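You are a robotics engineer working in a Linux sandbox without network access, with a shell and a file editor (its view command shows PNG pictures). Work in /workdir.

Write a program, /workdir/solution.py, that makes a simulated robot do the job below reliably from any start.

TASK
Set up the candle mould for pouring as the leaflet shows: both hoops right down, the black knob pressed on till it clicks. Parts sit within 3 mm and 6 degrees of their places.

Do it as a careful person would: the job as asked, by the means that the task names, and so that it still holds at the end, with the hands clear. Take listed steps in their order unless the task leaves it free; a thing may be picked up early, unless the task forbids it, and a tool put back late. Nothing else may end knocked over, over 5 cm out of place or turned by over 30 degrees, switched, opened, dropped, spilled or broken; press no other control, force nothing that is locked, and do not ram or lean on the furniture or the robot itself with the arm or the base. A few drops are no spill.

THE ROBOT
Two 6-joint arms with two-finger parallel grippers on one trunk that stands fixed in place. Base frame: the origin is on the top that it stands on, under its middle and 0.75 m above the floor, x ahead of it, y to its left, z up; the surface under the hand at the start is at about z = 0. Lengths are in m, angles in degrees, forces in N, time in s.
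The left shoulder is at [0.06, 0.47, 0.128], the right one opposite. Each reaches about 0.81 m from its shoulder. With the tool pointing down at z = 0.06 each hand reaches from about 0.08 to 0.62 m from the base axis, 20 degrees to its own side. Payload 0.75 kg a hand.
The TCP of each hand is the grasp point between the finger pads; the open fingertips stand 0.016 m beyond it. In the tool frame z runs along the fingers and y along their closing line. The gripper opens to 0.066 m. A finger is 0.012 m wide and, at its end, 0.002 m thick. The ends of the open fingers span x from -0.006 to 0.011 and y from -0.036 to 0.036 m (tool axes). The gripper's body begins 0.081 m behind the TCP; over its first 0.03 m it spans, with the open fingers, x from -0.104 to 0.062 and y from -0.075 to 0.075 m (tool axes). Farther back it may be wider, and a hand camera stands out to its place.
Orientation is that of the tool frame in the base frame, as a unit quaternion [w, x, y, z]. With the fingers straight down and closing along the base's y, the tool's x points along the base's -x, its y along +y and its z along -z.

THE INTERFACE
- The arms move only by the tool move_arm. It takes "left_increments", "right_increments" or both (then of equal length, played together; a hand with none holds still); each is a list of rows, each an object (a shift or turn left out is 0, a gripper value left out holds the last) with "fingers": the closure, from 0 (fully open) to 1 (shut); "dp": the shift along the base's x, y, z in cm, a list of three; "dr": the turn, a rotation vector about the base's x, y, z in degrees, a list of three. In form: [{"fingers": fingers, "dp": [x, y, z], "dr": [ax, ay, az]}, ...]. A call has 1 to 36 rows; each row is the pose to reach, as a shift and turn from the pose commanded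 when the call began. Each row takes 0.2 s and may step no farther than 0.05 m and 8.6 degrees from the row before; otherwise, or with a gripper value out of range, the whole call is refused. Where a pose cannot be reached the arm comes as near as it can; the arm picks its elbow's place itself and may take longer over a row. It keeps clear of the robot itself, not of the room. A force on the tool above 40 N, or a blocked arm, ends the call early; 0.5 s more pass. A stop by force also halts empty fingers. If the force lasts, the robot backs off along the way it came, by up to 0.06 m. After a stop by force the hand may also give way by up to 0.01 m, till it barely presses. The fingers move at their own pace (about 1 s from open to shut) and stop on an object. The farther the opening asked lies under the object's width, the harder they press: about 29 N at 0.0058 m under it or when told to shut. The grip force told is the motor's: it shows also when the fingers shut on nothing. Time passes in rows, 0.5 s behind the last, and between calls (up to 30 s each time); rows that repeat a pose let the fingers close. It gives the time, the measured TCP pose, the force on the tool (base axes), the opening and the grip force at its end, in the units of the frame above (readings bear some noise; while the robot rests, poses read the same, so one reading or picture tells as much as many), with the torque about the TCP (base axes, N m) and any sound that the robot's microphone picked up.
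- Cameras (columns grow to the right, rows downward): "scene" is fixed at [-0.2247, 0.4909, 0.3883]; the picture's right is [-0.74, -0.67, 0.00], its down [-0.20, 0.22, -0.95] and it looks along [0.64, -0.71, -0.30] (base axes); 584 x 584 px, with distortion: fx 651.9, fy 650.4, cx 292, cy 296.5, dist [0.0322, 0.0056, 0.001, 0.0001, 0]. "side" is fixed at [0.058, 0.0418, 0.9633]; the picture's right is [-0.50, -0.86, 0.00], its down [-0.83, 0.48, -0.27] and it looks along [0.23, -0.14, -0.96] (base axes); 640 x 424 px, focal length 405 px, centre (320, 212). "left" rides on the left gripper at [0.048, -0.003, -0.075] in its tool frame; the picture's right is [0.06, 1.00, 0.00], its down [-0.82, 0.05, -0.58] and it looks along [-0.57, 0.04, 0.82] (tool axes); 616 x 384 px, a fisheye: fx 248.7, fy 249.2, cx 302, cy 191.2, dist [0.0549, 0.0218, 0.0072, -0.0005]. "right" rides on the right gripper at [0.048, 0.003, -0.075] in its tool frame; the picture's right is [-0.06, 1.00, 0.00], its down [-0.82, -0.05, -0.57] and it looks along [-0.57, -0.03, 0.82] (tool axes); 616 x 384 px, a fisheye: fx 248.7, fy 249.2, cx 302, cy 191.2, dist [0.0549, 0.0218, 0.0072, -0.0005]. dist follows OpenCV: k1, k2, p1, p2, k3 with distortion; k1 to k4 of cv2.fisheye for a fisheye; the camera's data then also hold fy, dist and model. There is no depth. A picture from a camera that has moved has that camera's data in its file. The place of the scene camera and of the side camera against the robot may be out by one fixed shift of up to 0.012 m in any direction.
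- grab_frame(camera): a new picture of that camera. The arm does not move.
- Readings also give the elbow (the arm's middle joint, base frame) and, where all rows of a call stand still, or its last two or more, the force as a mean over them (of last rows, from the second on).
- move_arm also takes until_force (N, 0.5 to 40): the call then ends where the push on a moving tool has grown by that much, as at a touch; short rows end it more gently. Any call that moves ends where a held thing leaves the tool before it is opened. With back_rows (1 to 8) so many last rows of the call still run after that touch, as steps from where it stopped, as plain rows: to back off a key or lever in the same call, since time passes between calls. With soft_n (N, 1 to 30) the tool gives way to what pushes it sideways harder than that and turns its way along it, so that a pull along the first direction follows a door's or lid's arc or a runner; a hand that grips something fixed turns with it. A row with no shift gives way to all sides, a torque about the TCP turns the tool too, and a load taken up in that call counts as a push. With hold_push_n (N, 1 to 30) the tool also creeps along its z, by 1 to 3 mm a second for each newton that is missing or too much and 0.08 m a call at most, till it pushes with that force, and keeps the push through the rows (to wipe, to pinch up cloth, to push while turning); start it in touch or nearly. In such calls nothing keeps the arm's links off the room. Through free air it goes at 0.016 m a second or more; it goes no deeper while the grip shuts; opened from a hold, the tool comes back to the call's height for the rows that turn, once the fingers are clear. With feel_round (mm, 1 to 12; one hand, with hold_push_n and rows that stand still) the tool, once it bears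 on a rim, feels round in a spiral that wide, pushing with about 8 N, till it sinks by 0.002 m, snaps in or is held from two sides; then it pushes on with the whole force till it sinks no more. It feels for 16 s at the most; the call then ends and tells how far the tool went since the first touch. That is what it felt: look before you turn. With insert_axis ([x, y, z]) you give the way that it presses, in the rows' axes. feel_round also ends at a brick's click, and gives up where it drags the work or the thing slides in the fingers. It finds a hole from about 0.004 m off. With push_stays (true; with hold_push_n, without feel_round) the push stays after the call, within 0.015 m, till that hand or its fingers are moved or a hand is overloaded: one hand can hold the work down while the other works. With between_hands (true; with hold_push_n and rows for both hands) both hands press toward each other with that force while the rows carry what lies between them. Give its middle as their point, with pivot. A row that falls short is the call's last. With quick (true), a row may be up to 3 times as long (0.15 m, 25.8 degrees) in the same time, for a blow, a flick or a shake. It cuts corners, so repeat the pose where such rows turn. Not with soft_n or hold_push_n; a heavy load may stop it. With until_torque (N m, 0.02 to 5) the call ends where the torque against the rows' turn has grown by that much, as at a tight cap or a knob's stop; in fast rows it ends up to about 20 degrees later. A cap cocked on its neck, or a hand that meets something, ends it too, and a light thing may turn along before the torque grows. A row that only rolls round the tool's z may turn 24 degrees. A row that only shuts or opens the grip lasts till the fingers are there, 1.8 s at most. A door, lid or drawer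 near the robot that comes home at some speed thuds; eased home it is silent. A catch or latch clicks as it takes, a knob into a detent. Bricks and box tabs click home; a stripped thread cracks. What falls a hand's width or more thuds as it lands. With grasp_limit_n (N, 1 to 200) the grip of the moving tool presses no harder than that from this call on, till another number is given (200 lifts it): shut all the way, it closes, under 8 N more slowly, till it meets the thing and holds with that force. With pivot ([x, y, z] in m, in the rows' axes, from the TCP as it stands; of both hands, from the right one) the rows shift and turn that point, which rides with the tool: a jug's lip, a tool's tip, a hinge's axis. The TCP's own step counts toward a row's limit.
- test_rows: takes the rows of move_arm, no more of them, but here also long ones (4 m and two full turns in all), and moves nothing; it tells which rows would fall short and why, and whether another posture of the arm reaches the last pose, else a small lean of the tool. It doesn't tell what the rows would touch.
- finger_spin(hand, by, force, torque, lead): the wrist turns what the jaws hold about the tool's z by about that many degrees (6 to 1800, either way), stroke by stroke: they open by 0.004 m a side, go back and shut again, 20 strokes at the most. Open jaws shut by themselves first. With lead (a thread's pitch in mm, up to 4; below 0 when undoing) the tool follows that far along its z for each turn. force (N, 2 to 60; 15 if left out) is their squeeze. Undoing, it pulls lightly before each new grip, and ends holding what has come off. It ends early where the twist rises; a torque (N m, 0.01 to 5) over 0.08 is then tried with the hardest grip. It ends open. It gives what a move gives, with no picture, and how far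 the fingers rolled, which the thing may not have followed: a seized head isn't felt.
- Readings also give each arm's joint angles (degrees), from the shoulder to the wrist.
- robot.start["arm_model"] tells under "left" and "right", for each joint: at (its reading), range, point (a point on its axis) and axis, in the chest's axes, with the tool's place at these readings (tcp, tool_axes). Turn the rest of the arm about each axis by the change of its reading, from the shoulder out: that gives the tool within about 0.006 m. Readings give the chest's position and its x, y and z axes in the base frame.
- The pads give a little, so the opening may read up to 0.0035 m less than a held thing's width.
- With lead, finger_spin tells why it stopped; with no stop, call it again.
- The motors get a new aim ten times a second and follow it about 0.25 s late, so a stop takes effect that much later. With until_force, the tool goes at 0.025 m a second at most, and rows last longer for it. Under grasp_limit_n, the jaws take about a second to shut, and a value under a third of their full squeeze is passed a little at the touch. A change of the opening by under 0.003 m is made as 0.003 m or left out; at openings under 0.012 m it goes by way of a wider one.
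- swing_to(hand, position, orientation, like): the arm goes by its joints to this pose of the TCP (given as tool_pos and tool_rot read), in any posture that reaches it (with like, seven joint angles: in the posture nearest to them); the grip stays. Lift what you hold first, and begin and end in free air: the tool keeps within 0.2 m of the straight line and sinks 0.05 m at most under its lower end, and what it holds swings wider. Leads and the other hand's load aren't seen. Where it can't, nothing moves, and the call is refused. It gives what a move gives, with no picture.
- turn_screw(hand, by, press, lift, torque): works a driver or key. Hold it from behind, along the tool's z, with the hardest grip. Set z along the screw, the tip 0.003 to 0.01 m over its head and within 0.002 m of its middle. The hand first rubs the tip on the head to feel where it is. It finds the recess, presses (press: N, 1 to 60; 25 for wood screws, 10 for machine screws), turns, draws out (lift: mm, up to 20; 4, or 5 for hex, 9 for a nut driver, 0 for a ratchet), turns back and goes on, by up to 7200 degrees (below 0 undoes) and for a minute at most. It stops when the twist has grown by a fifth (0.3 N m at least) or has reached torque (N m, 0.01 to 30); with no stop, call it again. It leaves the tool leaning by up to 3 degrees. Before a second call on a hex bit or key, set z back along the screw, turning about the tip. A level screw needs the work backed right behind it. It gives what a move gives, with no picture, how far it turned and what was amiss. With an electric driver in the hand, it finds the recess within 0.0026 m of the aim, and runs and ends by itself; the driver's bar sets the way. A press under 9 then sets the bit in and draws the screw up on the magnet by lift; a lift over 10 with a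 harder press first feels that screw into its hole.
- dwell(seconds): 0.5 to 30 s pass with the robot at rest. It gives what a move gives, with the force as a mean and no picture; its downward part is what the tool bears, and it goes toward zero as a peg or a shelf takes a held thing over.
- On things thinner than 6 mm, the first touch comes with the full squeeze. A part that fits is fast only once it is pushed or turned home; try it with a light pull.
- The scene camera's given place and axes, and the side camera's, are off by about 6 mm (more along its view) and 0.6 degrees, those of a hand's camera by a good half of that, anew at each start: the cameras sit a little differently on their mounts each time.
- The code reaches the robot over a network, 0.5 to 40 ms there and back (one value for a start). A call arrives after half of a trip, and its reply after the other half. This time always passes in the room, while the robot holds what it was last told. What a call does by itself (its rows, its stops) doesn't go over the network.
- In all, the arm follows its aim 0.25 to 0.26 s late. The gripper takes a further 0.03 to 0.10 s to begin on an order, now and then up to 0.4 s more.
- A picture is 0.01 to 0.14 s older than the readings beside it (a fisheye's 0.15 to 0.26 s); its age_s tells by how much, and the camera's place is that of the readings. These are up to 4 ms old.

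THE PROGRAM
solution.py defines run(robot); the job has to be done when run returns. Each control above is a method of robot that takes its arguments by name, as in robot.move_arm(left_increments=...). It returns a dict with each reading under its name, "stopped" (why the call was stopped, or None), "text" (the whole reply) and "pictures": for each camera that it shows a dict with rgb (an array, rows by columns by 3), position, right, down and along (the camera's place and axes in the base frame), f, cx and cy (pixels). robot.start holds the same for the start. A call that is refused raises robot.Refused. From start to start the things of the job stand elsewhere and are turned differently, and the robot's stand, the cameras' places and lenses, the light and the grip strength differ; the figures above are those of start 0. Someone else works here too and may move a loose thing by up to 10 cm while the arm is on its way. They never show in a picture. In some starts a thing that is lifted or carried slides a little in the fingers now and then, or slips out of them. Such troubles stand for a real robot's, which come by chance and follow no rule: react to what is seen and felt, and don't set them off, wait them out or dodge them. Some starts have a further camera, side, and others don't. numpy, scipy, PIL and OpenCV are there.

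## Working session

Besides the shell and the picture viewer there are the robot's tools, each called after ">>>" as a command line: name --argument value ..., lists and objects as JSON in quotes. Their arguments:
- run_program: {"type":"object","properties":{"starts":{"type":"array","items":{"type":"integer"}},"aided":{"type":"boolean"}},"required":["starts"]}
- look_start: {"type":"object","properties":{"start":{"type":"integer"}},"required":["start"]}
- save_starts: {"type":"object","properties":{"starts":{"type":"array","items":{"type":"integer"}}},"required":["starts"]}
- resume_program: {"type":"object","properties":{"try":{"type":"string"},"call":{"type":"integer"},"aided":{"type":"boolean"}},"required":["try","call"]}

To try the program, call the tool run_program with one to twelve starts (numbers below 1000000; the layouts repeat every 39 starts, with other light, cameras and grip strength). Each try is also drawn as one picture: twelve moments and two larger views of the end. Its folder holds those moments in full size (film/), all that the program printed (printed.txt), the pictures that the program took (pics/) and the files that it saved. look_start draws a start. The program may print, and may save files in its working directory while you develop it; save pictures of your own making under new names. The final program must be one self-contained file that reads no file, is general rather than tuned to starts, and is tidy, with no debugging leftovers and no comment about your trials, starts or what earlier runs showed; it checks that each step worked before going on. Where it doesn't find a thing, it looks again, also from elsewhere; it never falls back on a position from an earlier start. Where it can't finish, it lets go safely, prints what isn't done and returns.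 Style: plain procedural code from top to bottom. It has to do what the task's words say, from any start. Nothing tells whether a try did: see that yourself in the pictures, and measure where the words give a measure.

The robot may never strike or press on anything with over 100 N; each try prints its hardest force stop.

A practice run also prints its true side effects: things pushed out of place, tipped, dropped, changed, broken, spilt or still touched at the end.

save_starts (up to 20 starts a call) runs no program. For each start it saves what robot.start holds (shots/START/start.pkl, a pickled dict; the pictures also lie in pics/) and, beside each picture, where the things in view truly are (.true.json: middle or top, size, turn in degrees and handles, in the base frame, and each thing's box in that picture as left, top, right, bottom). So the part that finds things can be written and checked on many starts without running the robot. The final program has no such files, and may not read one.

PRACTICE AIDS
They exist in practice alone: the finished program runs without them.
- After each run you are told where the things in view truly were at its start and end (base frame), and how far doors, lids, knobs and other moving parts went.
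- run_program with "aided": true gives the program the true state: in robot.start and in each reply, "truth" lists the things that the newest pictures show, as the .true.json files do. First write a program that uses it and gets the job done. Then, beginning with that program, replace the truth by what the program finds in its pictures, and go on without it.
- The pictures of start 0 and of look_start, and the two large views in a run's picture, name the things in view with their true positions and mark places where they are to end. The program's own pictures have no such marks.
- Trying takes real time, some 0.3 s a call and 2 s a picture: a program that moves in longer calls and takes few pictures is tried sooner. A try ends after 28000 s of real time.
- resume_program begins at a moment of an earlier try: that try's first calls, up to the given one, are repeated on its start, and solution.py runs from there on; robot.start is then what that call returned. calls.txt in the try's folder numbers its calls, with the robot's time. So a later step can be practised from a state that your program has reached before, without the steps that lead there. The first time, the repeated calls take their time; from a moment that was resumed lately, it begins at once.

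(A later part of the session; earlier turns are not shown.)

```bash
cd /workdir && ls && cat build.sh && wc -l src/*.py && cat src/a_shapes.py
```

```text
build.sh
dev
pics
runs
shots
solution.py
src
start0
#!/bin/bash
cd /workdir; cat src/[a-w]_*.py src/${1:-x_run}.py src/z_dev.py > solution.py
  241 src/a_shapes.py
  233 src/b_vision.py
  333 src/c_arms.py
  100 src/d_find.py
  167 src/e_plan.py
   73 src/f_do.py
   25 src/x_run.py
    4 src/x_survey.py
   39 src/z_dev.py
 1215 total
"""Assemble the candle mould: pin, two halves, both hoops, collar, bar and knob.

All places are in the board's frame: the origin is on the table under the middle of the
mould base, x points away from the robot, y to its left and z up.  Shapes are given in mm,
everything else in metres and radians.
"""
import cv2
import numpy as np
from scipy.spatial import ConvexHull
from scipy.spatial.transform import Rotation

MM = 0.001
DEG = np.pi / 180
UP = np.array([0.0, 0.0, 1.0])


# ---------------------------------------------------------------- geometry

def rx(a):
    return np.array([[1, 0, 0], [0, np.cos(a), -np.sin(a)], [0, np.sin(a), np.cos(a)]])


def ry(a):
    return np.array([[np.cos(a), 0, np.sin(a)], [0, 1, 0], [-np.sin(a), 0, np.cos(a)]])


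def rz(a):
    return np.array([[np.cos(a), -np.sin(a), 0], [np.sin(a), np.cos(a), 0], [0, 0, 1]])


def turn(vector):
    return Rotation.from_rotvec(vector).as_matrix()


def rotvec(R):
    return Rotation.from_matrix(R).as_rotvec()


def norm(v):
    return np.linalg.norm(v, axis=-1)


def wrap(angle):
    return (angle + np.pi) % (2 * np.pi) - np.pi


def hull(points, tone, lines=()):
    """A convex solid; lines are those of its edges that show in a picture."""
    points = np.array(points, float) * MM
    mid = points.mean(0)
    return dict(planes=np.unique(ConvexHull(points).equations.round(9), axis=0), tone=tone,
                lines=list(np.array(lines, float) * MM), mid=mid, size=norm(points - mid).max())


def box(x0, x1, y0, y1, z0, z1, tone, lines=None):
    corners = [(x, y, z) for x in (x0, x1) for y in (y0, y1) for z in (z0, z1)]
    if lines is None:
        lines = [(corners[i], corners[i | b]) for i in range(8) for b in (1, 2, 4) if not i & b]
    return hull(corners, tone, lines)


def lathe(profile, tone, at=(0, 0), half=False):
    """A solid of revolution from (radius, height) pairs; a half one lies on the side of +x."""
    P = np.array(profile, float) * MM
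    low, high = P[:, 1].min(), P[:, 1].max()
    at = np.r_[at, 0] * MM
    lines = [np.array([(0, s * a[0], a[1]), (0, s * b[0], b[1])])
             for s in (-1, 1) for a, b in zip(P, np.roll(P, -1, 0)) if half]
    return dict(profile=P, lines=lines, tone=tone, at=at, half=half,
                mid=at + UP * (low + high) / 2, size=np.hypot(P[:, 0].max(), (high - low) / 2))


def body(solids, p=(0, 0, 0), R=np.eye(3)):
    return dict(solids=solids, p=np.array(p, float), R=np.array(R, float))


def world(b, X):
    return np.asarray(X) @ b["R"].T + b["p"]


def local(b, X):
    return (np.asarray(X) - b["p"]) @ b["R"]


def carried(frame, b):
    """The body b, given in the frame's axes, in the board's."""
    return dict(b, p=world(frame, b["p"]), R=frame["R"] @ b["R"])


def relative(frame, b):
    """The body b, given in the board's axes, in the frame's."""
    return dict(b, p=local(frame, b["p"]), R=frame["R"].T @ b["R"])


def lathe_hits(s, o, d):
    o = o - s["at"]
    P, Q = s["profile"], np.roll(s["profile"], -1, 0)
    dx, dy, dz = d[:, 0:1], d[:, 1:2], d[:, 2:3] + 1e-12
    flat = P[:, 1] == Q[:, 1]
    t = (P[flat, 1] - o[2]) / dz
    r = np.hypot(o[0] + t * dx, o[1] + t * dy)
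    hits = [np.where((r - P[flat, 0]) * (r - Q[flat, 0]) <= 0, t, np.inf)]
    walls = ~flat & (P[:, 0] + Q[:, 0] > 0)
    A, B = P[walls], Q[walls]
    slope = (B[:, 0] - A[:, 0]) / (B[:, 1] - A[:, 1])
    r0 = A[:, 0] + slope * (o[2] - A[:, 1])
    a = dx * dx + dy * dy - (slope * dz) ** 2 + 1e-15
    b = o[0] * dx + o[1] * dy - r0 * slope * dz
    disc = b * b - a * (o[0] ** 2 + o[1] ** 2 - r0 * r0)
    for sign in (-1, 1):
        t = (-b + sign * np.sqrt(np.maximum(disc, 0))) / a
        z = o[2] + t * dz
        hits.append(np.where((disc >= 0) & ((z - A[:, 1]) * (z - B[:, 1]) <= 0), t, np.inf))
    t = np.hstack(hits)
    t[t <= 0] = np.inf
    if s["half"]:
        t[o[0] + np.minimum(t, 9) * dx < 0] = np.inf
        cut = -o[0] / (dx + 1e-12)
        r, z = np.abs(o[1] + cut * dy), o[2] + cut * dz
        crossed = ((A[:, 1] > z) != (B[:, 1] > z)) & (r < A[:, 0] + slope * (z - A[:, 1]))
        inside = crossed.sum(1, keepdims=True) % 2 == 1
        t = np.hstack([t, np.where(inside & (cut > 0), cut, np.inf)])
    return t.min(1)


def hull_hits(s, o, d):
    n, c = s["planes"][:, :3], s["planes"][:, 3]
    facing = d @ n.T
    t = -(n @ o + c) / np.where(facing == 0, 1e-12, facing)
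    enter = np.where(facing < 0, t, 0).max(1)
    leave = np.where(facing >= 0, t, np.inf).min(1)
    return np.where(enter <= leave, enter, np.inf)


def cast(bodies, eye, rays):
    """How far each ray from the eye goes, and the tone of what it meets."""
    depth = np.full(len(rays), np.inf)
    tone = np.full(len(rays), "", dtype="U8")
    for b in bodies:
        o, d = local(b, eye), rays @ b["R"]
        for s in b["solids"]:
            v = s["mid"] - o
            along = d @ v
            near = np.flatnonzero((v @ v - along ** 2 <= (1.01 * s["size"]) ** 2) & (along > -s["size"]))
            if len(near):
                t = (hull_hits if "planes" in s else lathe_hits)(s, o, d[near])
                first = t < depth[near]
                depth[near[first]], tone[near[first]] = t[first], s["tone"]
    return depth, tone


def outline(b, eye, step):
    """Points and tangents along a body's edges and silhouettes, a viewing angle of step apart."""
    o = local(b, eye)
    points, tangents = [], []
    for s in b["solids"]:
        lines = list(s["lines"])
        gap = step * max(norm(s["mid"] - o), 0.05)
        if "profile" in s:
            e = o - s["at"]
            for (r, z), (r1, z1) in zip(s["profile"], np.roll(s["profile"], -1, 0)):
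                if r > 0:
                    n = max(8, int(2 * np.pi * r / gap))
                    a = (np.arange(n) + 0.5) * 2 * np.pi / n
                    a = a[np.cos(a) > 0] if s["half"] else a
                    points.append(np.c_[r * np.cos(a), r * np.sin(a), 0 * a + z] + s["at"])
                    tangents.append(np.c_[-np.sin(a), np.cos(a), 0 * a])
                if z1 > z and r + r1 > 0:
                    c = (r + (r1 - r) / (z1 - z) * (e[2] - z)) / (norm(e[:2]) + 1e-9)
                    for side in (-1, 1) if abs(c) < 1 else ():
                        a = np.arctan2(e[1], e[0]) + side * np.arccos(c)
                        u = np.array([np.cos(a), np.sin(a)])
                        if u[0] > 0 or not s["half"]:
                            lines.append(np.array([np.r_[r * u, z], np.r_[r1 * u, z1]]) + s["at"])
        for A, B in lines:
            length = norm(B - A)
            n = int(length / gap + 0.5)
            if n:
                points.append(A + np.outer((np.arange(n) + 0.5) / n, B - A))
                tangents.append(np.tile((B - A) / length, (n, 1)))
    return np.vstack(points), np.vstack(tangents)


# ---------------------------------------------------------------- the kit's shapes

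MAT = 9 * MM
MAT_X, MAT_Y = (-148.5, 189), (-379, 379)
STANDS = [(70, 130, 24, 24, 21), (50, -225, 9, 12, 16)]
PEGS = [(-40, 138, 8.8, 18.8), (-40, 223, 8.8, 18.8), (70, 230, 2.3, 15), (50, -225, 2.8, 22)]


def loop(corners, z):
    return [((*a, z), (*b, z)) for a, b in zip(corners, corners[1:] + corners[:1])]


def board_solids():
    rim = [(MAT_X[i], MAT_Y[j]) for i, j in ((0, 0), (1, 0), (1, 1), (0, 1))]
    solids = [box(*MAT_X, *MAT_Y, 8.5, 8.8, "green", loop(rim, 9.4))]
    for sx, sy in ((1, 1), (1, -1), (-1, 1), (-1, -1)):
        bracket = [(sx * x, sy * y) for x, y in ((61, 61), (33, 61), (33, 53), (53, 53), (53, 33), (61, 33))]
        lines = loop(bracket, 9.4) + loop(bracket, 15) + [((*c, 9.4), (*c, 15)) for c in bracket]
        solids.append(box(sx * 33, sx * 61, sy * 53, sy * 61, 9.4, 15, "wood", lines))
        solids.append(box(sx * 53, sx * 61, sy * 33, sy * 61, 9.4, 15, "wood", []))
    solids += [box(x - w, x + w, y - d, y + d, 9.4, top, "wood") for x, y, w, d, top in STANDS]
    solids += [lathe([(0, 9.4), (r, 9.4), (r, top), (0, top)], "wood", (x, y)) for x, y, r, top in PEGS]
    return solids


BOARD = board_solids()
BASE = [box(-52, 52, -52, 52, 9.4, 25, "black"),
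        lathe([(23.8, 25), (31, 25), (31, 35), (25, 35), (23.8, 33)], "black"),
        lathe([(0, 25), (4.1, 25), (0, 25.01)], "hole")]
SHAPES = {
    "pin": [lathe([(0, 0), (3.55, 0), (3.55, 10), (17.3, 10), (17.3, 14), (15.5, 16), (3, 16),
                   (3, 154.5), (1.5, 156), (0, 156)], "steel")],
    "half": [lathe([(18, 0), (23, 0), (23, 60), (21, 62), (21, 100), (18, 100)], "steel", half=True)],
    "red": [lathe([(24.8, 0), (28.4, 0), (28.4, 16), (24.8, 16), (23.4, 14.2), (23.4, 1.8)], "red")],
    "blue": [lathe([(22.9, 0), (26.5, 0), (26.5, 16), (22.9, 16), (21.5, 14.2), (21.5, 1.8)], "blue")],
    "collar": [lathe([(23, 0), (26, 0), (26, 12), (29, 28), (25.3, 28), (18, 12.5), (18, 12),
                      (21.5, 12), (21.5, 1.5)], "white")],
    "bar": [lathe([(4.5, 0), (8, 0), (8, 14), (4.5, 14), (3.4, 12.5), (3.4, 1.5)], "brass"),
            box(7.4, 33, -6, 6, 0, 6, "brass"), box(-33, -7.4, -6, 6, 0, 6, "brass")],
    "knob": [lathe([(0, 0), (9.9, 0), (9.9, 18), (7, 21), (0, 21)], "black")],
}

# One finger in the tool's axes, with y counted outward from its tip.
FINGER_EDGES = np.array([[(11.0, -0.2, 15.15), (-0.9, -0.2, 15.4)], [(-0.9, -0.2, 15.4), (-26.9, 7.0, -56.9)],
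                         [(20.45, 26.7, -42.4), (10.0, 2.8, 11.05)], [(23.25, 8.65, -42.2), (24.5, 17.5, -42.9)],
                         [(13.55, 6.7, -46.8), (18.7, 7.35, -52.3)], [(14.6, 7.7, -55.9), (-2.4, 7.2, -56.1)],
                         [(1.1, 2.2, -5.8), (-18.3, 7.5, -59.4)]])
FINGER_HULLS = [np.array([(11.3, -0.4, 15.6), (-1, -0.4, 15.6), (11.3, 2, 15.6), (-1, 2, 15.6), (20, 4.5, -42),
                          (21, 27, -42.4), (-27.2, 6.7, -57), (-27.2, 27, -57)]),
                np.array([(x, y, z) for x, z in ((20, -38), (25.5, -43), (27.5, -52), (22, -66), (22, -90),
                                                 (-27, -90), (-27, -58), (0, -40)) for y in (6, 30)])]
FINGERS = {side: [hull(points * [1, side, 1], "finger") for points in FINGER_HULLS] for side in (-1, 1)}


def finger_bodies(tool, opening):
    return [body(FINGERS[side], world(tool, [0, side * opening / 2, 0]), tool["R"]) for side in (-1, 1)]
```

```bash
cd /workdir && cat src/b_vision.py
```

```text
# ---------------------------------------------------------------- pictures

def project(cam, X):
    Y = local(cam, X)
    r = np.hypot(Y[..., 0], Y[..., 1]) + 1e-12
    t = np.arctan2(r, Y[..., 2])
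    t2, k = np.minimum(t, 1.5) ** 2, cam["dist"]
    scale = t * (1 + t2 * (k[0] + t2 * (k[1] + t2 * (k[2] + t2 * k[3])))) / r
    return Y[..., :2] * scale[..., None] * cam["focal"] + cam["centre"]


def rays_of(cam, uv):
    xy = (uv - cam["centre"]) / cam["focal"]
    d, k = norm(xy) + 1e-12, cam["dist"]
    t = d
    for _ in range(12):
        t2 = t * t
        t = 0.5 * t + 0.5 * d / (1 + t2 * (k[0] + t2 * (k[1] + t2 * (k[2] + t2 * k[3]))))
    return np.concatenate([xy * (np.sin(t) / d)[..., None], np.cos(t)[..., None]], -1) @ cam["R"].T


def in_view(cam, uv):
    size = np.array(cam["img"].shape[1::-1])
    return ((uv > 4) & (uv < size - 5)).all(-1) & (norm(uv - cam["centre"]) < 295)


def sample(image, uv):
    flat = uv.reshape(-1, 2).astype(np.float32)
    grid = np.vstack([flat, np.zeros((1024 - len(flat) % 1024, 2), np.float32)]).reshape(-1, 1024, 2)
    out = cv2.remap(image, grid, None, cv2.INTER_LINEAR, borderMode=cv2.BORDER_REPLICATE)
    return out.reshape((-1,) + image.shape[2:])[:len(flat)].reshape(uv.shape[:-1] + image.shape[2:])


def blur(image, sigma):
    return cv2.GaussianBlur(image.astype(np.float32), (0, 0), sigma)


def greenness(img):
    """1 on the mat and 0 elsewhere."""
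    r, g, b = img.transpose(2, 0, 1)
    excess = np.minimum(g - r, 1.5 * (g - b)) / (g + 15)
    usual = np.median(excess[excess > 0.1]) if (excess > 0.1).sum() > 500 else 0.2
    return np.clip((excess / usual - 0.2) / 0.6, 0, 1).astype(np.float32)


def own_fingers(cam):
    return [carried(cam, finger) for finger in cam["fingers"]]


def select(edges, keep):
    return {key: value[keep] for key, value in edges.items()}


def seen_edges(cam, b, others, spacing=3.0):
    """The points of a body's edges that this camera sees, with the tones expected on both sides."""
    X, T = outline(b, cam["p"], spacing / cam["focal"][0])
    scene = [b] + others + own_fingers(cam)
    sight = world(b, X) - cam["p"]
    keep = np.flatnonzero(in_view(cam, project(cam, world(b, X))))
    distance = norm(sight[keep])
    keep = keep[cast(scene, cam["p"], sight[keep] / distance[:, None])[0] > distance - 0.3 * MM]
    X, T = X[keep], T[keep]
    uv = project(cam, world(b, X))
    along = project(cam, world(b, X + 1e-5 * T)) - uv
    across = along[:, ::-1] * [-1, 1] / (norm(along)[:, None] + 1e-12)
    tone = cast(scene, cam["p"], rays_of(cam, np.vstack([uv - across, uv + across])))[1].reshape(2, -1).T
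    to_green = (tone[:, 1] == "green").astype(float) - (tone[:, 0] == "green")
    return select(dict(X=X, uv=uv, across=across, tone=tone, to_green=to_green), (tone != "finger").all(1))


def colour_steps(cam, edges, reach):
    """The three strongest colour steps across each edge point: their offsets (px) and strengths."""
    s = np.arange(-reach - 1, reach + 1.01, 0.5)
    n = edges["across"]
    line = edges["uv"][:, None] + s[None, :, None] * n[:, None]
    profile = np.mean([sample(cam["img"], line + k * n[:, None, ::-1] * [1, -1]) for k in (-1, 0, 1)], 0)
    step = norm(profile[:, 2:] - profile[:, :-2])
    a, b, c = step[:, :-2], step[:, 1:-1], step[:, 2:]
    peak = np.where((b >= a) & (b > c), b, 0)
    i, k = np.arange(len(n))[:, None], np.argsort(-peak, axis=1)[:, :3]
    offset = s[2:-2][k] + 0.25 * (a - c)[i, k] / np.minimum((a - 2 * b + c)[i, k], -1e-6)
    return np.where(peak[i, k] > 0, offset, 99), peak[i, k] / (3 + 0.04 * profile.mean((1, 2))[:, None])


def green_steps(cam, edges, reach):
    """As colour_steps, but only steps onto the mat count, and only the expected way round."""
    s = np.arange(-reach - 2, reach + 2.01)
    profile = sample(cam["green"], edges["uv"][:, None] + s[None, :, None] * edges["across"][:, None])
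    step = (profile[:, 2:] - profile[:, :-2]) * edges["to_green"][:, None]
    a, b, c = step[:, :-2], step[:, 1:-1], step[:, 2:]
    peak = np.where((b >= a) & (b > c) & (b > 0.2), b, 0)
    k = np.argsort(-peak, axis=1)[:, :3]
    strength = np.take_along_axis(peak, k, 1)
    return np.where(strength > 0, s[2:-2][k], 99), 4 * strength


def match(moved, offset, strength, scale):
    """Pair each edge point with its likeliest step: the distance left and a weight."""
    left = moved[:, None] - offset
    weight = np.minimum(strength / 2, 1) ** 2 / (1 + (left / scale) ** 2) ** 2
    i, k = np.arange(len(left)), weight.argmax(1)
    return left[i, k], weight[i, k]


COARSE = [(green_steps, 20, 8), (green_steps, 12, 4), (green_steps, 6, 2)]
NEAR = [(colour_steps, 8, 3)]
FINE = [(colour_steps, 4, 1.5), (colour_steps, 3, 0.8), (colour_steps, 2, 0.8)]


def spread(turns, shifts, axes=np.eye(3)):
    """A pose's covariance from its spread about (degrees) and along (mm) three axes."""
    both = np.kron(np.eye(2), axes)
    return both @ np.diag(np.r_[np.ones(3) * turns * DEG, np.ones(3) * shifts * MM] ** 2) @ both.T


def refine(cams, b, others, cov, stages, pivot=np.zeros(3), prior=None):
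    """Fit a body's pose to the edges in the pictures; cov is the prior's, about the body's point pivot."""
    b, prior, info = dict(b), prior or b, np.linalg.inv(cov)
    for finder, reach, scale in stages:
        found = []
        for cam in cams:
            edges = seen_edges(cam, b, others)
            if finder is green_steps:
                edges = select(edges, edges["to_green"] != 0)
            if len(edges["uv"]):
                found.append((cam, edges, *finder(cam, edges, reach)))
        for _ in range(4):
            centre = world(b, pivot)
            H, weights = info.copy(), np.zeros(0)
            g = info @ np.r_[rotvec(b["R"] @ prior["R"].T), centre - world(prior, pivot)]
            for cam, edges, offset, strength in found:
                W = world(b, edges["X"])
                uv = project(cam, W)
                D = np.stack([((project(cam, W + 1e-5 * a) - uv) * edges["across"]).sum(1) for a in np.eye(3)], 1)
                J = 1e5 * np.c_[np.cross(W - centre, D), D] / max(scale, 1)
                left, weight = match(((uv - edges["uv"]) * edges["across"]).sum(1), offset, strength, scale)
                H += J.T @ (J * weight[:, None])
                g += J.T @ (weight * left) / max(scale, 1)
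                weights = np.r_[weights, weight]
            step = -np.linalg.solve(H, g)
            b["R"] = turn(step[:3]) @ b["R"]
            b["p"] = centre + step[3:] - b["R"] @ pivot
    return dict(b, cov=np.linalg.inv(H), support=weights.sum(), fit=weights.sum() / (len(weights) + 5))


def finger_points(opening, count):
    """Points on both fingers' edges, and the edges' directions; the far ones show only when well open."""
    edges = FINGER_EDGES[:count] * MM
    X = np.vstack([A + np.outer(np.linspace(0.08, 0.92, int(norm(B - A) / (1.2 * MM))), B - A) for A, B in edges])
    T = np.vstack([np.tile(B - A, (int(norm(B - A) / (1.2 * MM)), 1)) for A, B in edges])
    X = X + [0, opening / 2, 0]
    return np.vstack([X, X * [1, -1, 1]]), np.vstack([T, T * [1, -1, 1]])


def fit_mount(cams, mount):
    """Where the camera truly sits on its hand, from the open fingers' edges: its offset and covariance."""
    def pixels(X, x):
        return project(dict(cams[0], R=turn(x[:3]) @ mount["R"], p=mount["p"] + x[3:]), X)

    def edges_at(count, x):
        X, T = finger_points(np.mean([cam["opening"] for cam in cams]), count)
        along = pixels(X + 1e-4 * T, x) - pixels(X, x)
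        return dict(X=X, uv=pixels(X, x), across=along[:, ::-1] * [-1, 1] / norm(along)[:, None])

    dark = blur(np.mean([np.log(cam["img"].max(2) + 10) for cam in cams], 0), 2.0)
    edges = edges_at(3, np.zeros(6))
    outward = edges["across"] * np.repeat([3, -3], len(edges["X"]) // 2)[:, None]
    steps = np.arange(-10, 10.1, 1.25) * MM
    shifts = np.stack(np.meshgrid(steps, steps, steps), -1).reshape(-1, 1, 3)
    uv = pixels(edges["X"] - shifts, np.zeros(6))
    contrast = np.clip(sample(dark, uv + outward) - sample(dark, uv - outward), -0.6, 0.6)
    x = np.r_[0, 0, 0, shifts[(contrast * in_view(cams[0], uv)).sum(1).argmax(), 0]]
    info = np.linalg.inv(spread(0.3, 4))
    for reach, scale in [(6, 2.5)] * 3 + [(4, 1.3)] * 3 + [(3, 0.8)] * 3:
        edges = edges_at(len(FINGER_EDGES), x)
        J = 1e6 * np.array([((pixels(edges["X"], x + 1e-6 * a) - edges["uv"]) * edges["across"]).sum(1)
                            for a in np.eye(6)]).T
        H, g = info.copy(), info @ x
        for cam in cams:
            left, weight = match(np.zeros(len(J)), *colour_steps(cam, edges, reach), scale)
            weight = weight * in_view(cam, edges["uv"]) / len(cams)
            H += J.T @ (J * weight[:, None])
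            g += J.T @ (weight * left)
        x = x - np.linalg.solve(H, g)
    return x, np.linalg.inv(H)


def best_turn(cam, b, pivot):
    """The body, turned about a point by up to 8 degrees so that its outline best matches the mat's."""
    edges = seen_edges(cam, b, [], 5.0)
    edges = select(edges, edges["to_green"] != 0)
    W = world(b, edges["X"])
    moves = np.stack([1e4 * (project(cam, W + 1e-4 * np.cross(a, W - pivot)) - edges["uv"]) for a in np.eye(3)])
    angles = np.arange(-8, 8.1, 0.8) * DEG
    turns = np.stack(np.meshgrid(angles, angles, angles), -1).reshape(-1, 3)
    uv = edges["uv"] + np.tensordot(turns, moves, 1)
    green, side = blur(cam["green"], 2.0), 3 * edges["across"] * edges["to_green"][:, None]
    R = turn(turns[(sample(green, uv + side) - sample(green, uv - side)).sum(1).argmax()])
    return dict(b, R=R @ b["R"], p=pivot + R @ (b["p"] - pivot))


def plan_view(cam, image, grid, z):
    """The image as it falls on a level plane, and where that plane is in sight."""
    uv = project(cam, np.dstack([grid, np.full(grid.shape[:2], z)]))
    return sample(image, uv), in_view(cam, uv) & (sample(free_of_fingers(cam), uv) > 0.99)


def free_of_fingers(cam):
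    if "free" not in cam:
        height, width = cam["green"].shape
        uv = np.stack(np.meshgrid(np.arange(0.0, width, 4), np.arange(0.0, height, 4)), -1) + 1.5
        free = np.isinf(cast(own_fingers(cam), cam["p"], rays_of(cam, uv).reshape(-1, 3))[0])
        free = cv2.erode(free.reshape(uv.shape[:2]).astype(np.float32), np.ones((3, 3)))
        cam["free"] = cv2.resize(free, (width, height))
    return cam["free"]


def ground_grid(centre, half_x, half_y, step):
    xs, ys = np.arange(-half_x, half_x, step), np.arange(-half_y, half_y, step)
    return np.stack(np.meshgrid(centre[0] + xs, centre[1] + ys, indexing="ij"), -1)


def spot_base(cam):
    """The likeliest place of the base, a square that is not green with mat all round it, and its score."""
    grid = ground_grid(cam["p"], 0.35, 0.4, 4 * MM)
    green, seen = plan_view(cam, cam["green"], grid, 18 * MM)
    value = ((2 * green - 1) * seen).astype(np.float32)
    inner, gap, outer = (cv2.boxFilter(value, -1, (n, n), normalize=False) for n in (25, 31, 41))
    score = (outer - gap) / (41 ** 2 - 31 ** 2) - inner / 25 ** 2
    best = np.unravel_index(score.argmax(), score.shape)
    return grid[best], score[best]
```

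```bash
cd /workdir && cat src/c_arms.py
```

```text
# ---------------------------------------------------------------- the arms

HANDS = ("left", "right")
SHOULDER = {"left": np.array([0.06, 0.47, 0.128]), "right": np.array([0.06, -0.47, 0.128])}
JOINT_SIGN = {"left": np.array([-1, 1, 1, -1, 1, -1]), "right": np.ones(6)}
UPPER_ARM, FOREARM, WRIST_TO_TCP = np.array([0.05955, 0, 0.3]), 0.3, 0.1997
WRIST_TO_TOOL = np.array([[0, 0, 1.0], [0, 1, 0], [-1, 0, 0]])
LOWEST, HIGHEST = np.array([-120, -95, 10, -165, 8, -168]) * DEG, np.array([120, 66, 172, 165, 122, 168]) * DEG
FULL_OPENING = 0.066

ARM = {hand: {} for hand in HANDS}
SCENE = {}
PARTS = {}


def chain(q):
    """The tool's pose seen from the shoulder, with each joint's axis and a point on it."""
    waist = rz(q[0])
    upper = waist @ ry(q[1])
    fore = upper @ ry(q[2] - np.pi / 2)
    rolled = fore @ rx(q[3])
    hand = rolled @ ry(q[4]) @ rx(q[5])
    elbow = upper @ UPPER_ARM
    wrist = elbow + FOREARM * fore[:, 0]
    return dict(p=wrist + WRIST_TO_TCP * hand[:, 0], R=hand @ WRIST_TO_TOOL,
                axes=np.array([UP, waist[:, 1], waist[:, 1], fore[:, 0], rolled[:, 1], hand[:, 0]]),
                points=np.array([0 * UP, 0 * UP, elbow, wrist, wrist, wrist]))


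def jacobian(links, point):
    """How the joints turn (first three rows) and shift a point that rides with the tool."""
    return np.c_[links["axes"], np.cross(links["axes"], point - links["points"])].T


def joints_for(p, R):
    """The joint angles for a tool pose seen from the shoulder; None where it is out of reach."""
    wrist = p - WRIST_TO_TCP * R[:, 2]
    d, upper = norm(wrist), norm(UPPER_ARM)
    if not 0.05 < d < upper + FOREARM:
        return None
    rise = np.arctan2(wrist[2], norm(wrist[:2])) + np.arccos((upper ** 2 + d * d - FOREARM ** 2) / (2 * upper * d))
    bend = np.arccos((upper ** 2 + FOREARM ** 2 - d * d) / (2 * upper * FOREARM))
    waist = np.arctan2(wrist[1], wrist[0])
    shoulder = np.pi / 2 - rise - np.arctan2(UPPER_ARM[0], UPPER_ARM[2])
    elbow = 1.5 * np.pi - shoulder - rise - bend
    M = (rz(waist) @ ry(shoulder + elbow - np.pi / 2)).T @ R @ WRIST_TO_TOOL.T
    return np.array([waist, shoulder, elbow, np.arctan2(M[1, 0], -M[2, 0]),
                     np.arccos(np.clip(M[0, 0], -1, 1)), np.arctan2(M[0, 1], M[0, 2])])


def upright(yaw, tilt=0.0):
    """Fingers down and the camera looking along yaw; tilt swings the fingers that way too."""
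    return rz(yaw) @ ry(-tilt) @ np.diag([-1.0, 1.0, -1.0])


def sag(q):
    """How far gravity draws each joint from its aim."""
    links = chain(q)
    elbow, wrist = links["points"][2:4]
    masses = [(elbow / 2, 0.8, 2), ((elbow + wrist) / 2, 0.75, 3), (wrist + 0.09 * links["R"][:, 2], 0.9, 6)]
    torque = sum(-9.81 * mass * jacobian(links, centre)[5] * (np.arange(6) < n) for centre, mass, n in masses)
    return 0.153 * DEG * torque


def heed(reply):
    """Take up a reply's readings; the joint angles are sharpened with the tool's pose."""
    for hand in HANDS:
        w, x, y, z = reply[hand + "_tool_rot"]
        p, R = reply[hand + "_tool_pos"] - SHOULDER[hand], Rotation.from_quat([x, y, z, w]).as_matrix()
        q = np.delete(reply[hand + "_joint angles"], 2) * DEG * JOINT_SIGN[hand]
        links = chain(q)
        weight = 1 / np.repeat([6e-4, 5e-5, 8e-4], [3, 3, 6])
        A = np.vstack([jacobian(links, links["p"]), np.eye(6)]) * weight[:, None]
        b = np.r_[rotvec(R @ links["R"].T), p - links["p"], np.zeros(6)] * weight
        ARM[hand].update(q=q + np.linalg.lstsq(A, b, rcond=None)[0], opening=reply[hand + "_opening"])
    return reply


def wake(robot):
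    """Set up each arm as the readings have it, before anything is known of the board."""
    heed(robot.start)
    PARTS.clear()
    SCENE.update(board=body(BOARD), base=body(BASE))
    for hand in HANDS:
        arm, picture, model = ARM[hand], robot.start["pictures"][hand], robot.start["arm_model"][hand]
        tool = dict(p=np.array(robot.start[hand + "_tool_pos"]), R=np.array(model["tool_axes"]).T)
        mount = relative(tool, dict(p=picture["position"], R=picture_axes(picture)))
        arm.update(mount=dict(p=mount["p"], R=turn(rotvec(mount["R"]))), holds=None, shots=[],
                   errors=np.r_[np.zeros(6), SHOULDER[hand], np.zeros(6)],
                   aim=chain(arm["q"] - 0.8 * sag(arm["q"])), bias=np.zeros(6),
                   friction=np.array([0.27, 0.2, 0.25, 0.08, 0.1, 0.33]) * DEG)


def picture_axes(picture):
    return np.array([picture["right"], picture["down"], picture["along"]], float).T


# An arm's errors are: six joint offsets, its shoulder's place, and its camera's turn and shift on the mount.

def tool_at(errors, q):
    links = chain(q + errors[:6])
    return dict(p=links["p"] + errors[6:9], R=links["R"])


def tool_of(hand):
    return tool_at(ARM[hand]["errors"], ARM[hand]["q"])


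def camera_at(arm, errors, q):
    mount = dict(p=arm["mount"]["p"] + errors[12:], R=turn(errors[9:12]) @ arm["mount"]["R"])
    return carried(tool_at(errors, q), mount)


def camera_jacobian(arm, q):
    errors = arm["errors"]
    links, J = chain(q + errors[:6]), np.zeros((6, 15))
    J[:, :6] = jacobian(links, camera_at(arm, errors, q)["p"] - errors[6:9])
    J[3:, 6:9] = np.eye(3)
    J[:, 9:] = np.kron(np.eye(2), links["R"])
    return J


def pose_camera(cam, errors):
    """Set the picture's pose, and that of the fingers in it, by the arm's errors."""
    cam.update(camera_at(ARM[cam["hand"]], errors, cam["q"]))
    cam["tool"] = tool_at(errors, cam["q"])
    cam["fingers"] = [relative(cam, f) for f in finger_bodies(cam["tool"], cam["opening"])]
    return cam


def photograph(robot, hand):
    arm, picture = ARM[hand], robot.grab_frame(camera=hand)["pictures"][hand]
    img = blur(picture["rgb"], 0.6)
    cam = dict(hand=hand, q=arm["q"], opening=arm["opening"], img=img, green=greenness(img), dist=picture["dist"],
               focal=np.array([picture["f"], picture["fy"]]), centre=np.array([picture["cx"], picture["cy"]]))
    return pose_camera(cam, arm["errors"])


def calibrate(arm):
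    """Fit the arm's errors to its pictures of the board; those taken near its present pose count most."""
    here = chain(arm["shots"][-1]["q"])
    for _ in range(3):
        H = arm["prior_info"].copy()
        g = H @ (arm["prior"] - arm["errors"])
        for shot in arm["shots"]:
            there, cam = chain(shot["q"]), camera_at(arm, arm["errors"], shot["q"])
            far = min(3, norm(there["p"] - here["p"]) / 0.05 + norm(rotvec(there["R"] @ here["R"].T)))
            info = np.linalg.inv(shot["cov"] + spread(0.04, 0.2) * (1 + far) ** 2)
            miss = np.r_[rotvec(shot["R"] @ cam["R"].T), shot["p"] - cam["p"]]
            info /= 1 + miss @ info @ miss / 25 * (len(arm["shots"]) > 3)
            J = camera_jacobian(arm, shot["q"])
            H += J.T @ info @ J
            g += J.T @ info @ miss
        arm["errors"] = arm["errors"] + np.linalg.solve(H, g)
    arm["cov"] = np.linalg.inv(H)


def things(cam=None, without=None):
    """The loose parts as last seen; a held one rides with the tool of the picture, if it is that hand's."""
    out = [part for name, part in PARTS.items() if name != without]
    for hand, arm in ARM.items():
        if arm["holds"] and arm["holds"]["name"] != without:
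            out.append(carried(cam["tool"] if cam and cam["hand"] == hand else tool_of(hand), arm["holds"]))
    return out


def register(cam, guess=None):
    """Match the board in a picture and learn the arm's errors from it.  True if it matched."""
    arm = ARM[cam["hand"]]
    pose_camera(cam, arm["errors"])
    J = camera_jacobian(arm, cam["q"])
    cov = 9 * J @ arm["cov"] @ J.T + spread(0.3, 1.5)
    doubt = np.sqrt(np.trace(cov[:3, :3])) / DEG
    board = start = body(BOARD + BASE)
    if doubt > 6:
        start = best_turn(cam, board, cam["p"]) if guess is None else best_turn(cam, body(BOARD + BASE, guess), guess)
    stages = (COARSE if doubt > 2 else NEAR if doubt > 1 else []) + FINE
    found = refine([cam], start, things(cam), cov, stages, local(start, cam["p"]), start)
    trace("register", cam, found, doubt)
    if found["fit"] < 0.45 or found["support"] < (120 if doubt > 2 else 30):
        return False
    arm["shots"].append(dict(relative(found, dict(p=cam["p"], R=cam["R"])), q=cam["q"], cov=found["cov"]))
    calibrate(arm)
    pose_camera(cam, arm["errors"])
    return True


def look(robot, hand):
    cam = photograph(robot, hand)
    register(cam)
    return cam


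# ---------------------------------------------------------------- moving

def joints_to(hand, pose):
    """The joint readings at which the tool truly has this pose; None where it can't."""
    errors = ARM[hand]["errors"]
    q = joints_for(pose["p"] - errors[6:9], pose["R"])
    if q is None or q[2] < LOWEST[2]:
        return None
    q = wrap(q - errors[:6])
    return q if (q >= LOWEST).all() and (q <= HIGHEST).all() else None


def joint_path(hand, q0, q1, step):
    """Rows from one posture to another, the TCP on a straight line, gentle at both ends."""
    errors = ARM[hand]["errors"][:6]
    a, b = chain(q0 + errors), chain(q1 + errors)
    swing = max(np.abs(q1 - q0).max(), norm(rotvec(b["R"] @ a["R"].T)))
    n = int(np.ceil(1.3 * max(norm(b["p"] - a["p"]) / step, swing / (5 * DEG)) + 0.5))
    path = []
    for t in np.arange(1, n + 1) / n:
        t = 0.5 * t + 0.25 * (1 - np.cos(np.pi * t))
        between = q0 + t * (q1 - q0) + errors
        q = joints_for(a["p"] + t * (b["p"] - a["p"]), chain(between)["R"])
        path.append((between if q is None else between + wrap(q - between)) - errors)
    return path


def send(robot, hand, aims, fingers=None, **options):
    """Play joint aims as rows, with rows put in between where a step would be too long."""
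    arm, poses = ARM[hand], []
    for q in aims:
        last, new = poses[-1] if poses else arm["aim"], chain(q)
        swing = rotvec(new["R"] @ last["R"].T)
        n = int(max(norm(new["p"] - last["p"]) / 0.048, norm(swing) / (8.3 * DEG))) + 1
        poses += [dict(p=last["p"] + t * (new["p"] - last["p"]), R=turn(t * swing) @ last["R"])
                  for t in np.arange(1, n + 1) / n]
    for i in range(0, len(poses), 36):
        rows = [dict(dp=(100 * (pose["p"] - arm["aim"]["p"])).tolist(),
                     dr=(rotvec(pose["R"] @ arm["aim"]["R"].T) / DEG).tolist()) for pose in poses[i:i + 36]]
        if fingers is not None:
            rows = [dict(row, fingers=float(fingers)) for row in rows]
        reply = heed(robot.move_arm(**{hand + "_increments": rows}, **options))
        arm["aim"] = poses[i:i + 36][-1]
        if reply["stopped"]:
            arm["aim"] = chain(arm["q"] - sag(arm["q"]) + arm["bias"])
            break
    return reply


def drive(robot, hand, path, fingers=None, free=True, **options):
    """Follow joint postures, leading each joint by its sag and friction.  Free moves tune that lead."""
    arm = ARM[hand]
    postures, aims = [arm["q"]] + path, []
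    for i, q in enumerate(path):
        way = np.clip((q - postures[max(0, i - 3)]) / (0.15 * DEG), -1, 1)
        droop = sag(q)
        neutral = q - droop + arm["bias"]
        aims.append(neutral + way * (arm["friction"] + 0.4 * np.abs(droop)))
    reply = send(robot, hand, aims + [aims[-1], aims[-1], neutral], fingers, **options)
    miss = path[-1] - arm["q"]
    if free and not reply["stopped"]:
        miss = np.clip(miss, -0.5 * DEG, 0.5 * DEG) * (np.abs(way) == 1)
        arm["bias"] += 0.12 * miss
        arm["friction"] = np.maximum(0, arm["friction"] + 0.08 * miss * way)
    trace("drive", hand, path[-1], arm["q"], way, reply)
    return reply


def go(robot, hand, poses, fingers=None, step=0.035, **options):
    """Take the tool through true poses on straight lines."""
    path = [ARM[hand]["q"]]
    for pose in poses:
        q = joints_to(hand, pose)
        if q is None:
            raise RuntimeError(f"the {hand} hand can't reach {pose['p'].round(3)}")
        path += joint_path(hand, path[-1], q, step)
    return drive(robot, hand, path[1:], fingers, **options)


def robot_pose(hand, x, y, z, yaw, tilt):
    """A tool pose given in the robot's own frame, with its angles in degrees."""
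    return dict(p=np.array([x, y, z]) - SHOULDER[hand] + ARM[hand]["errors"][6:9], R=upright(yaw * DEG, tilt * DEG))


# ---------------------------------------------------------------- getting to know the board

SURVEY = {"right": [(0.30, -0.19, 0.26, 0, 0), (0.31, -0.12, 0.25, 15, -18), (0.38, -0.17, 0.27, -10, 14),
                    (0.38, -0.38, 0.25, 5, 14), (0.28, -0.37, 0.25, -15, -18), (0.33, -0.28, 0.25, 80, -10)],
          "left": [(0.31, 0.07, 0.25, -25, 0), (0.30, 0.12, 0.24, 0, -18), (0.38, 0.12, 0.25, 10, 14),
                   (0.33, 0.16, 0.24, -85, -5)]}
PARK = {"left": (0.30, 0.42, 0.25, -10, 0), "right": (0.30, -0.50, 0.25, 0, 0)}


def park(robot, hand):
    home = robot_pose(hand, *PARK[hand])
    if norm(tool_of(hand)["p"] - home["p"]) > 0.03:
        go(robot, hand, [home])


def survey(robot, hand):
    cams = []
    for pose in SURVEY[hand]:
        go(robot, hand, [robot_pose(hand, *pose)], fingers=0)
        cams.append(photograph(robot, hand))
    return cams


def learn_arm(hand, cams, base):
    """Calibrate an arm from its survey; base is the base's rough place in the robot's frame."""
    arm = ARM[hand]
    mount, mount_cov = fit_mount(cams, arm["mount"])
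    cov = np.diag(np.r_[np.array([3, 1.5, 1.5, 3, 2, 3]) * DEG, 0.02, 0.02, 0.003, np.zeros(6)] ** 2)
    cov[9:, 9:] = mount_cov + spread(0.05, 0.1)
    prior = np.r_[np.zeros(6), SHOULDER[hand] - np.r_[base, 0], mount]
    arm.update(prior=prior, prior_info=np.linalg.inv(cov), errors=prior, cov=cov, shots=[])
    spots = [spot_base(pose_camera(cam, prior)) for cam in cams]
    waiting = sorted(range(len(cams)), key=lambda i: -spots[i][1])
    for _ in range(2):
        for i in list(waiting):
            guess = np.r_[spots[i][0], 0] if not arm["shots"] and spots[i][1] > 1 else None
            if register(cams[i], guess):
                waiting.remove(i)
    if len(arm["shots"]) < 2:
        raise RuntimeError(f"the {hand} camera doesn't find the board")
    for cam in cams:
        pose_camera(cam, arm["errors"])


def get_bearings(robot):
    """Photograph the board with both hands and calibrate both arms on it."""
    park(robot, "left")
    cams = survey(robot, "right")
    park(robot, "right")
    left_cams = survey(robot, "left")
    park(robot, "left")
    learn_arm("right", cams, max((spot_base(cam) for cam in cams), key=lambda spot: spot[1])[0])
    learn_arm("left", left_cams, (SHOULDER["right"] - ARM["right"]["errors"][6:9])[:2])
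    return cams + left_cams
```

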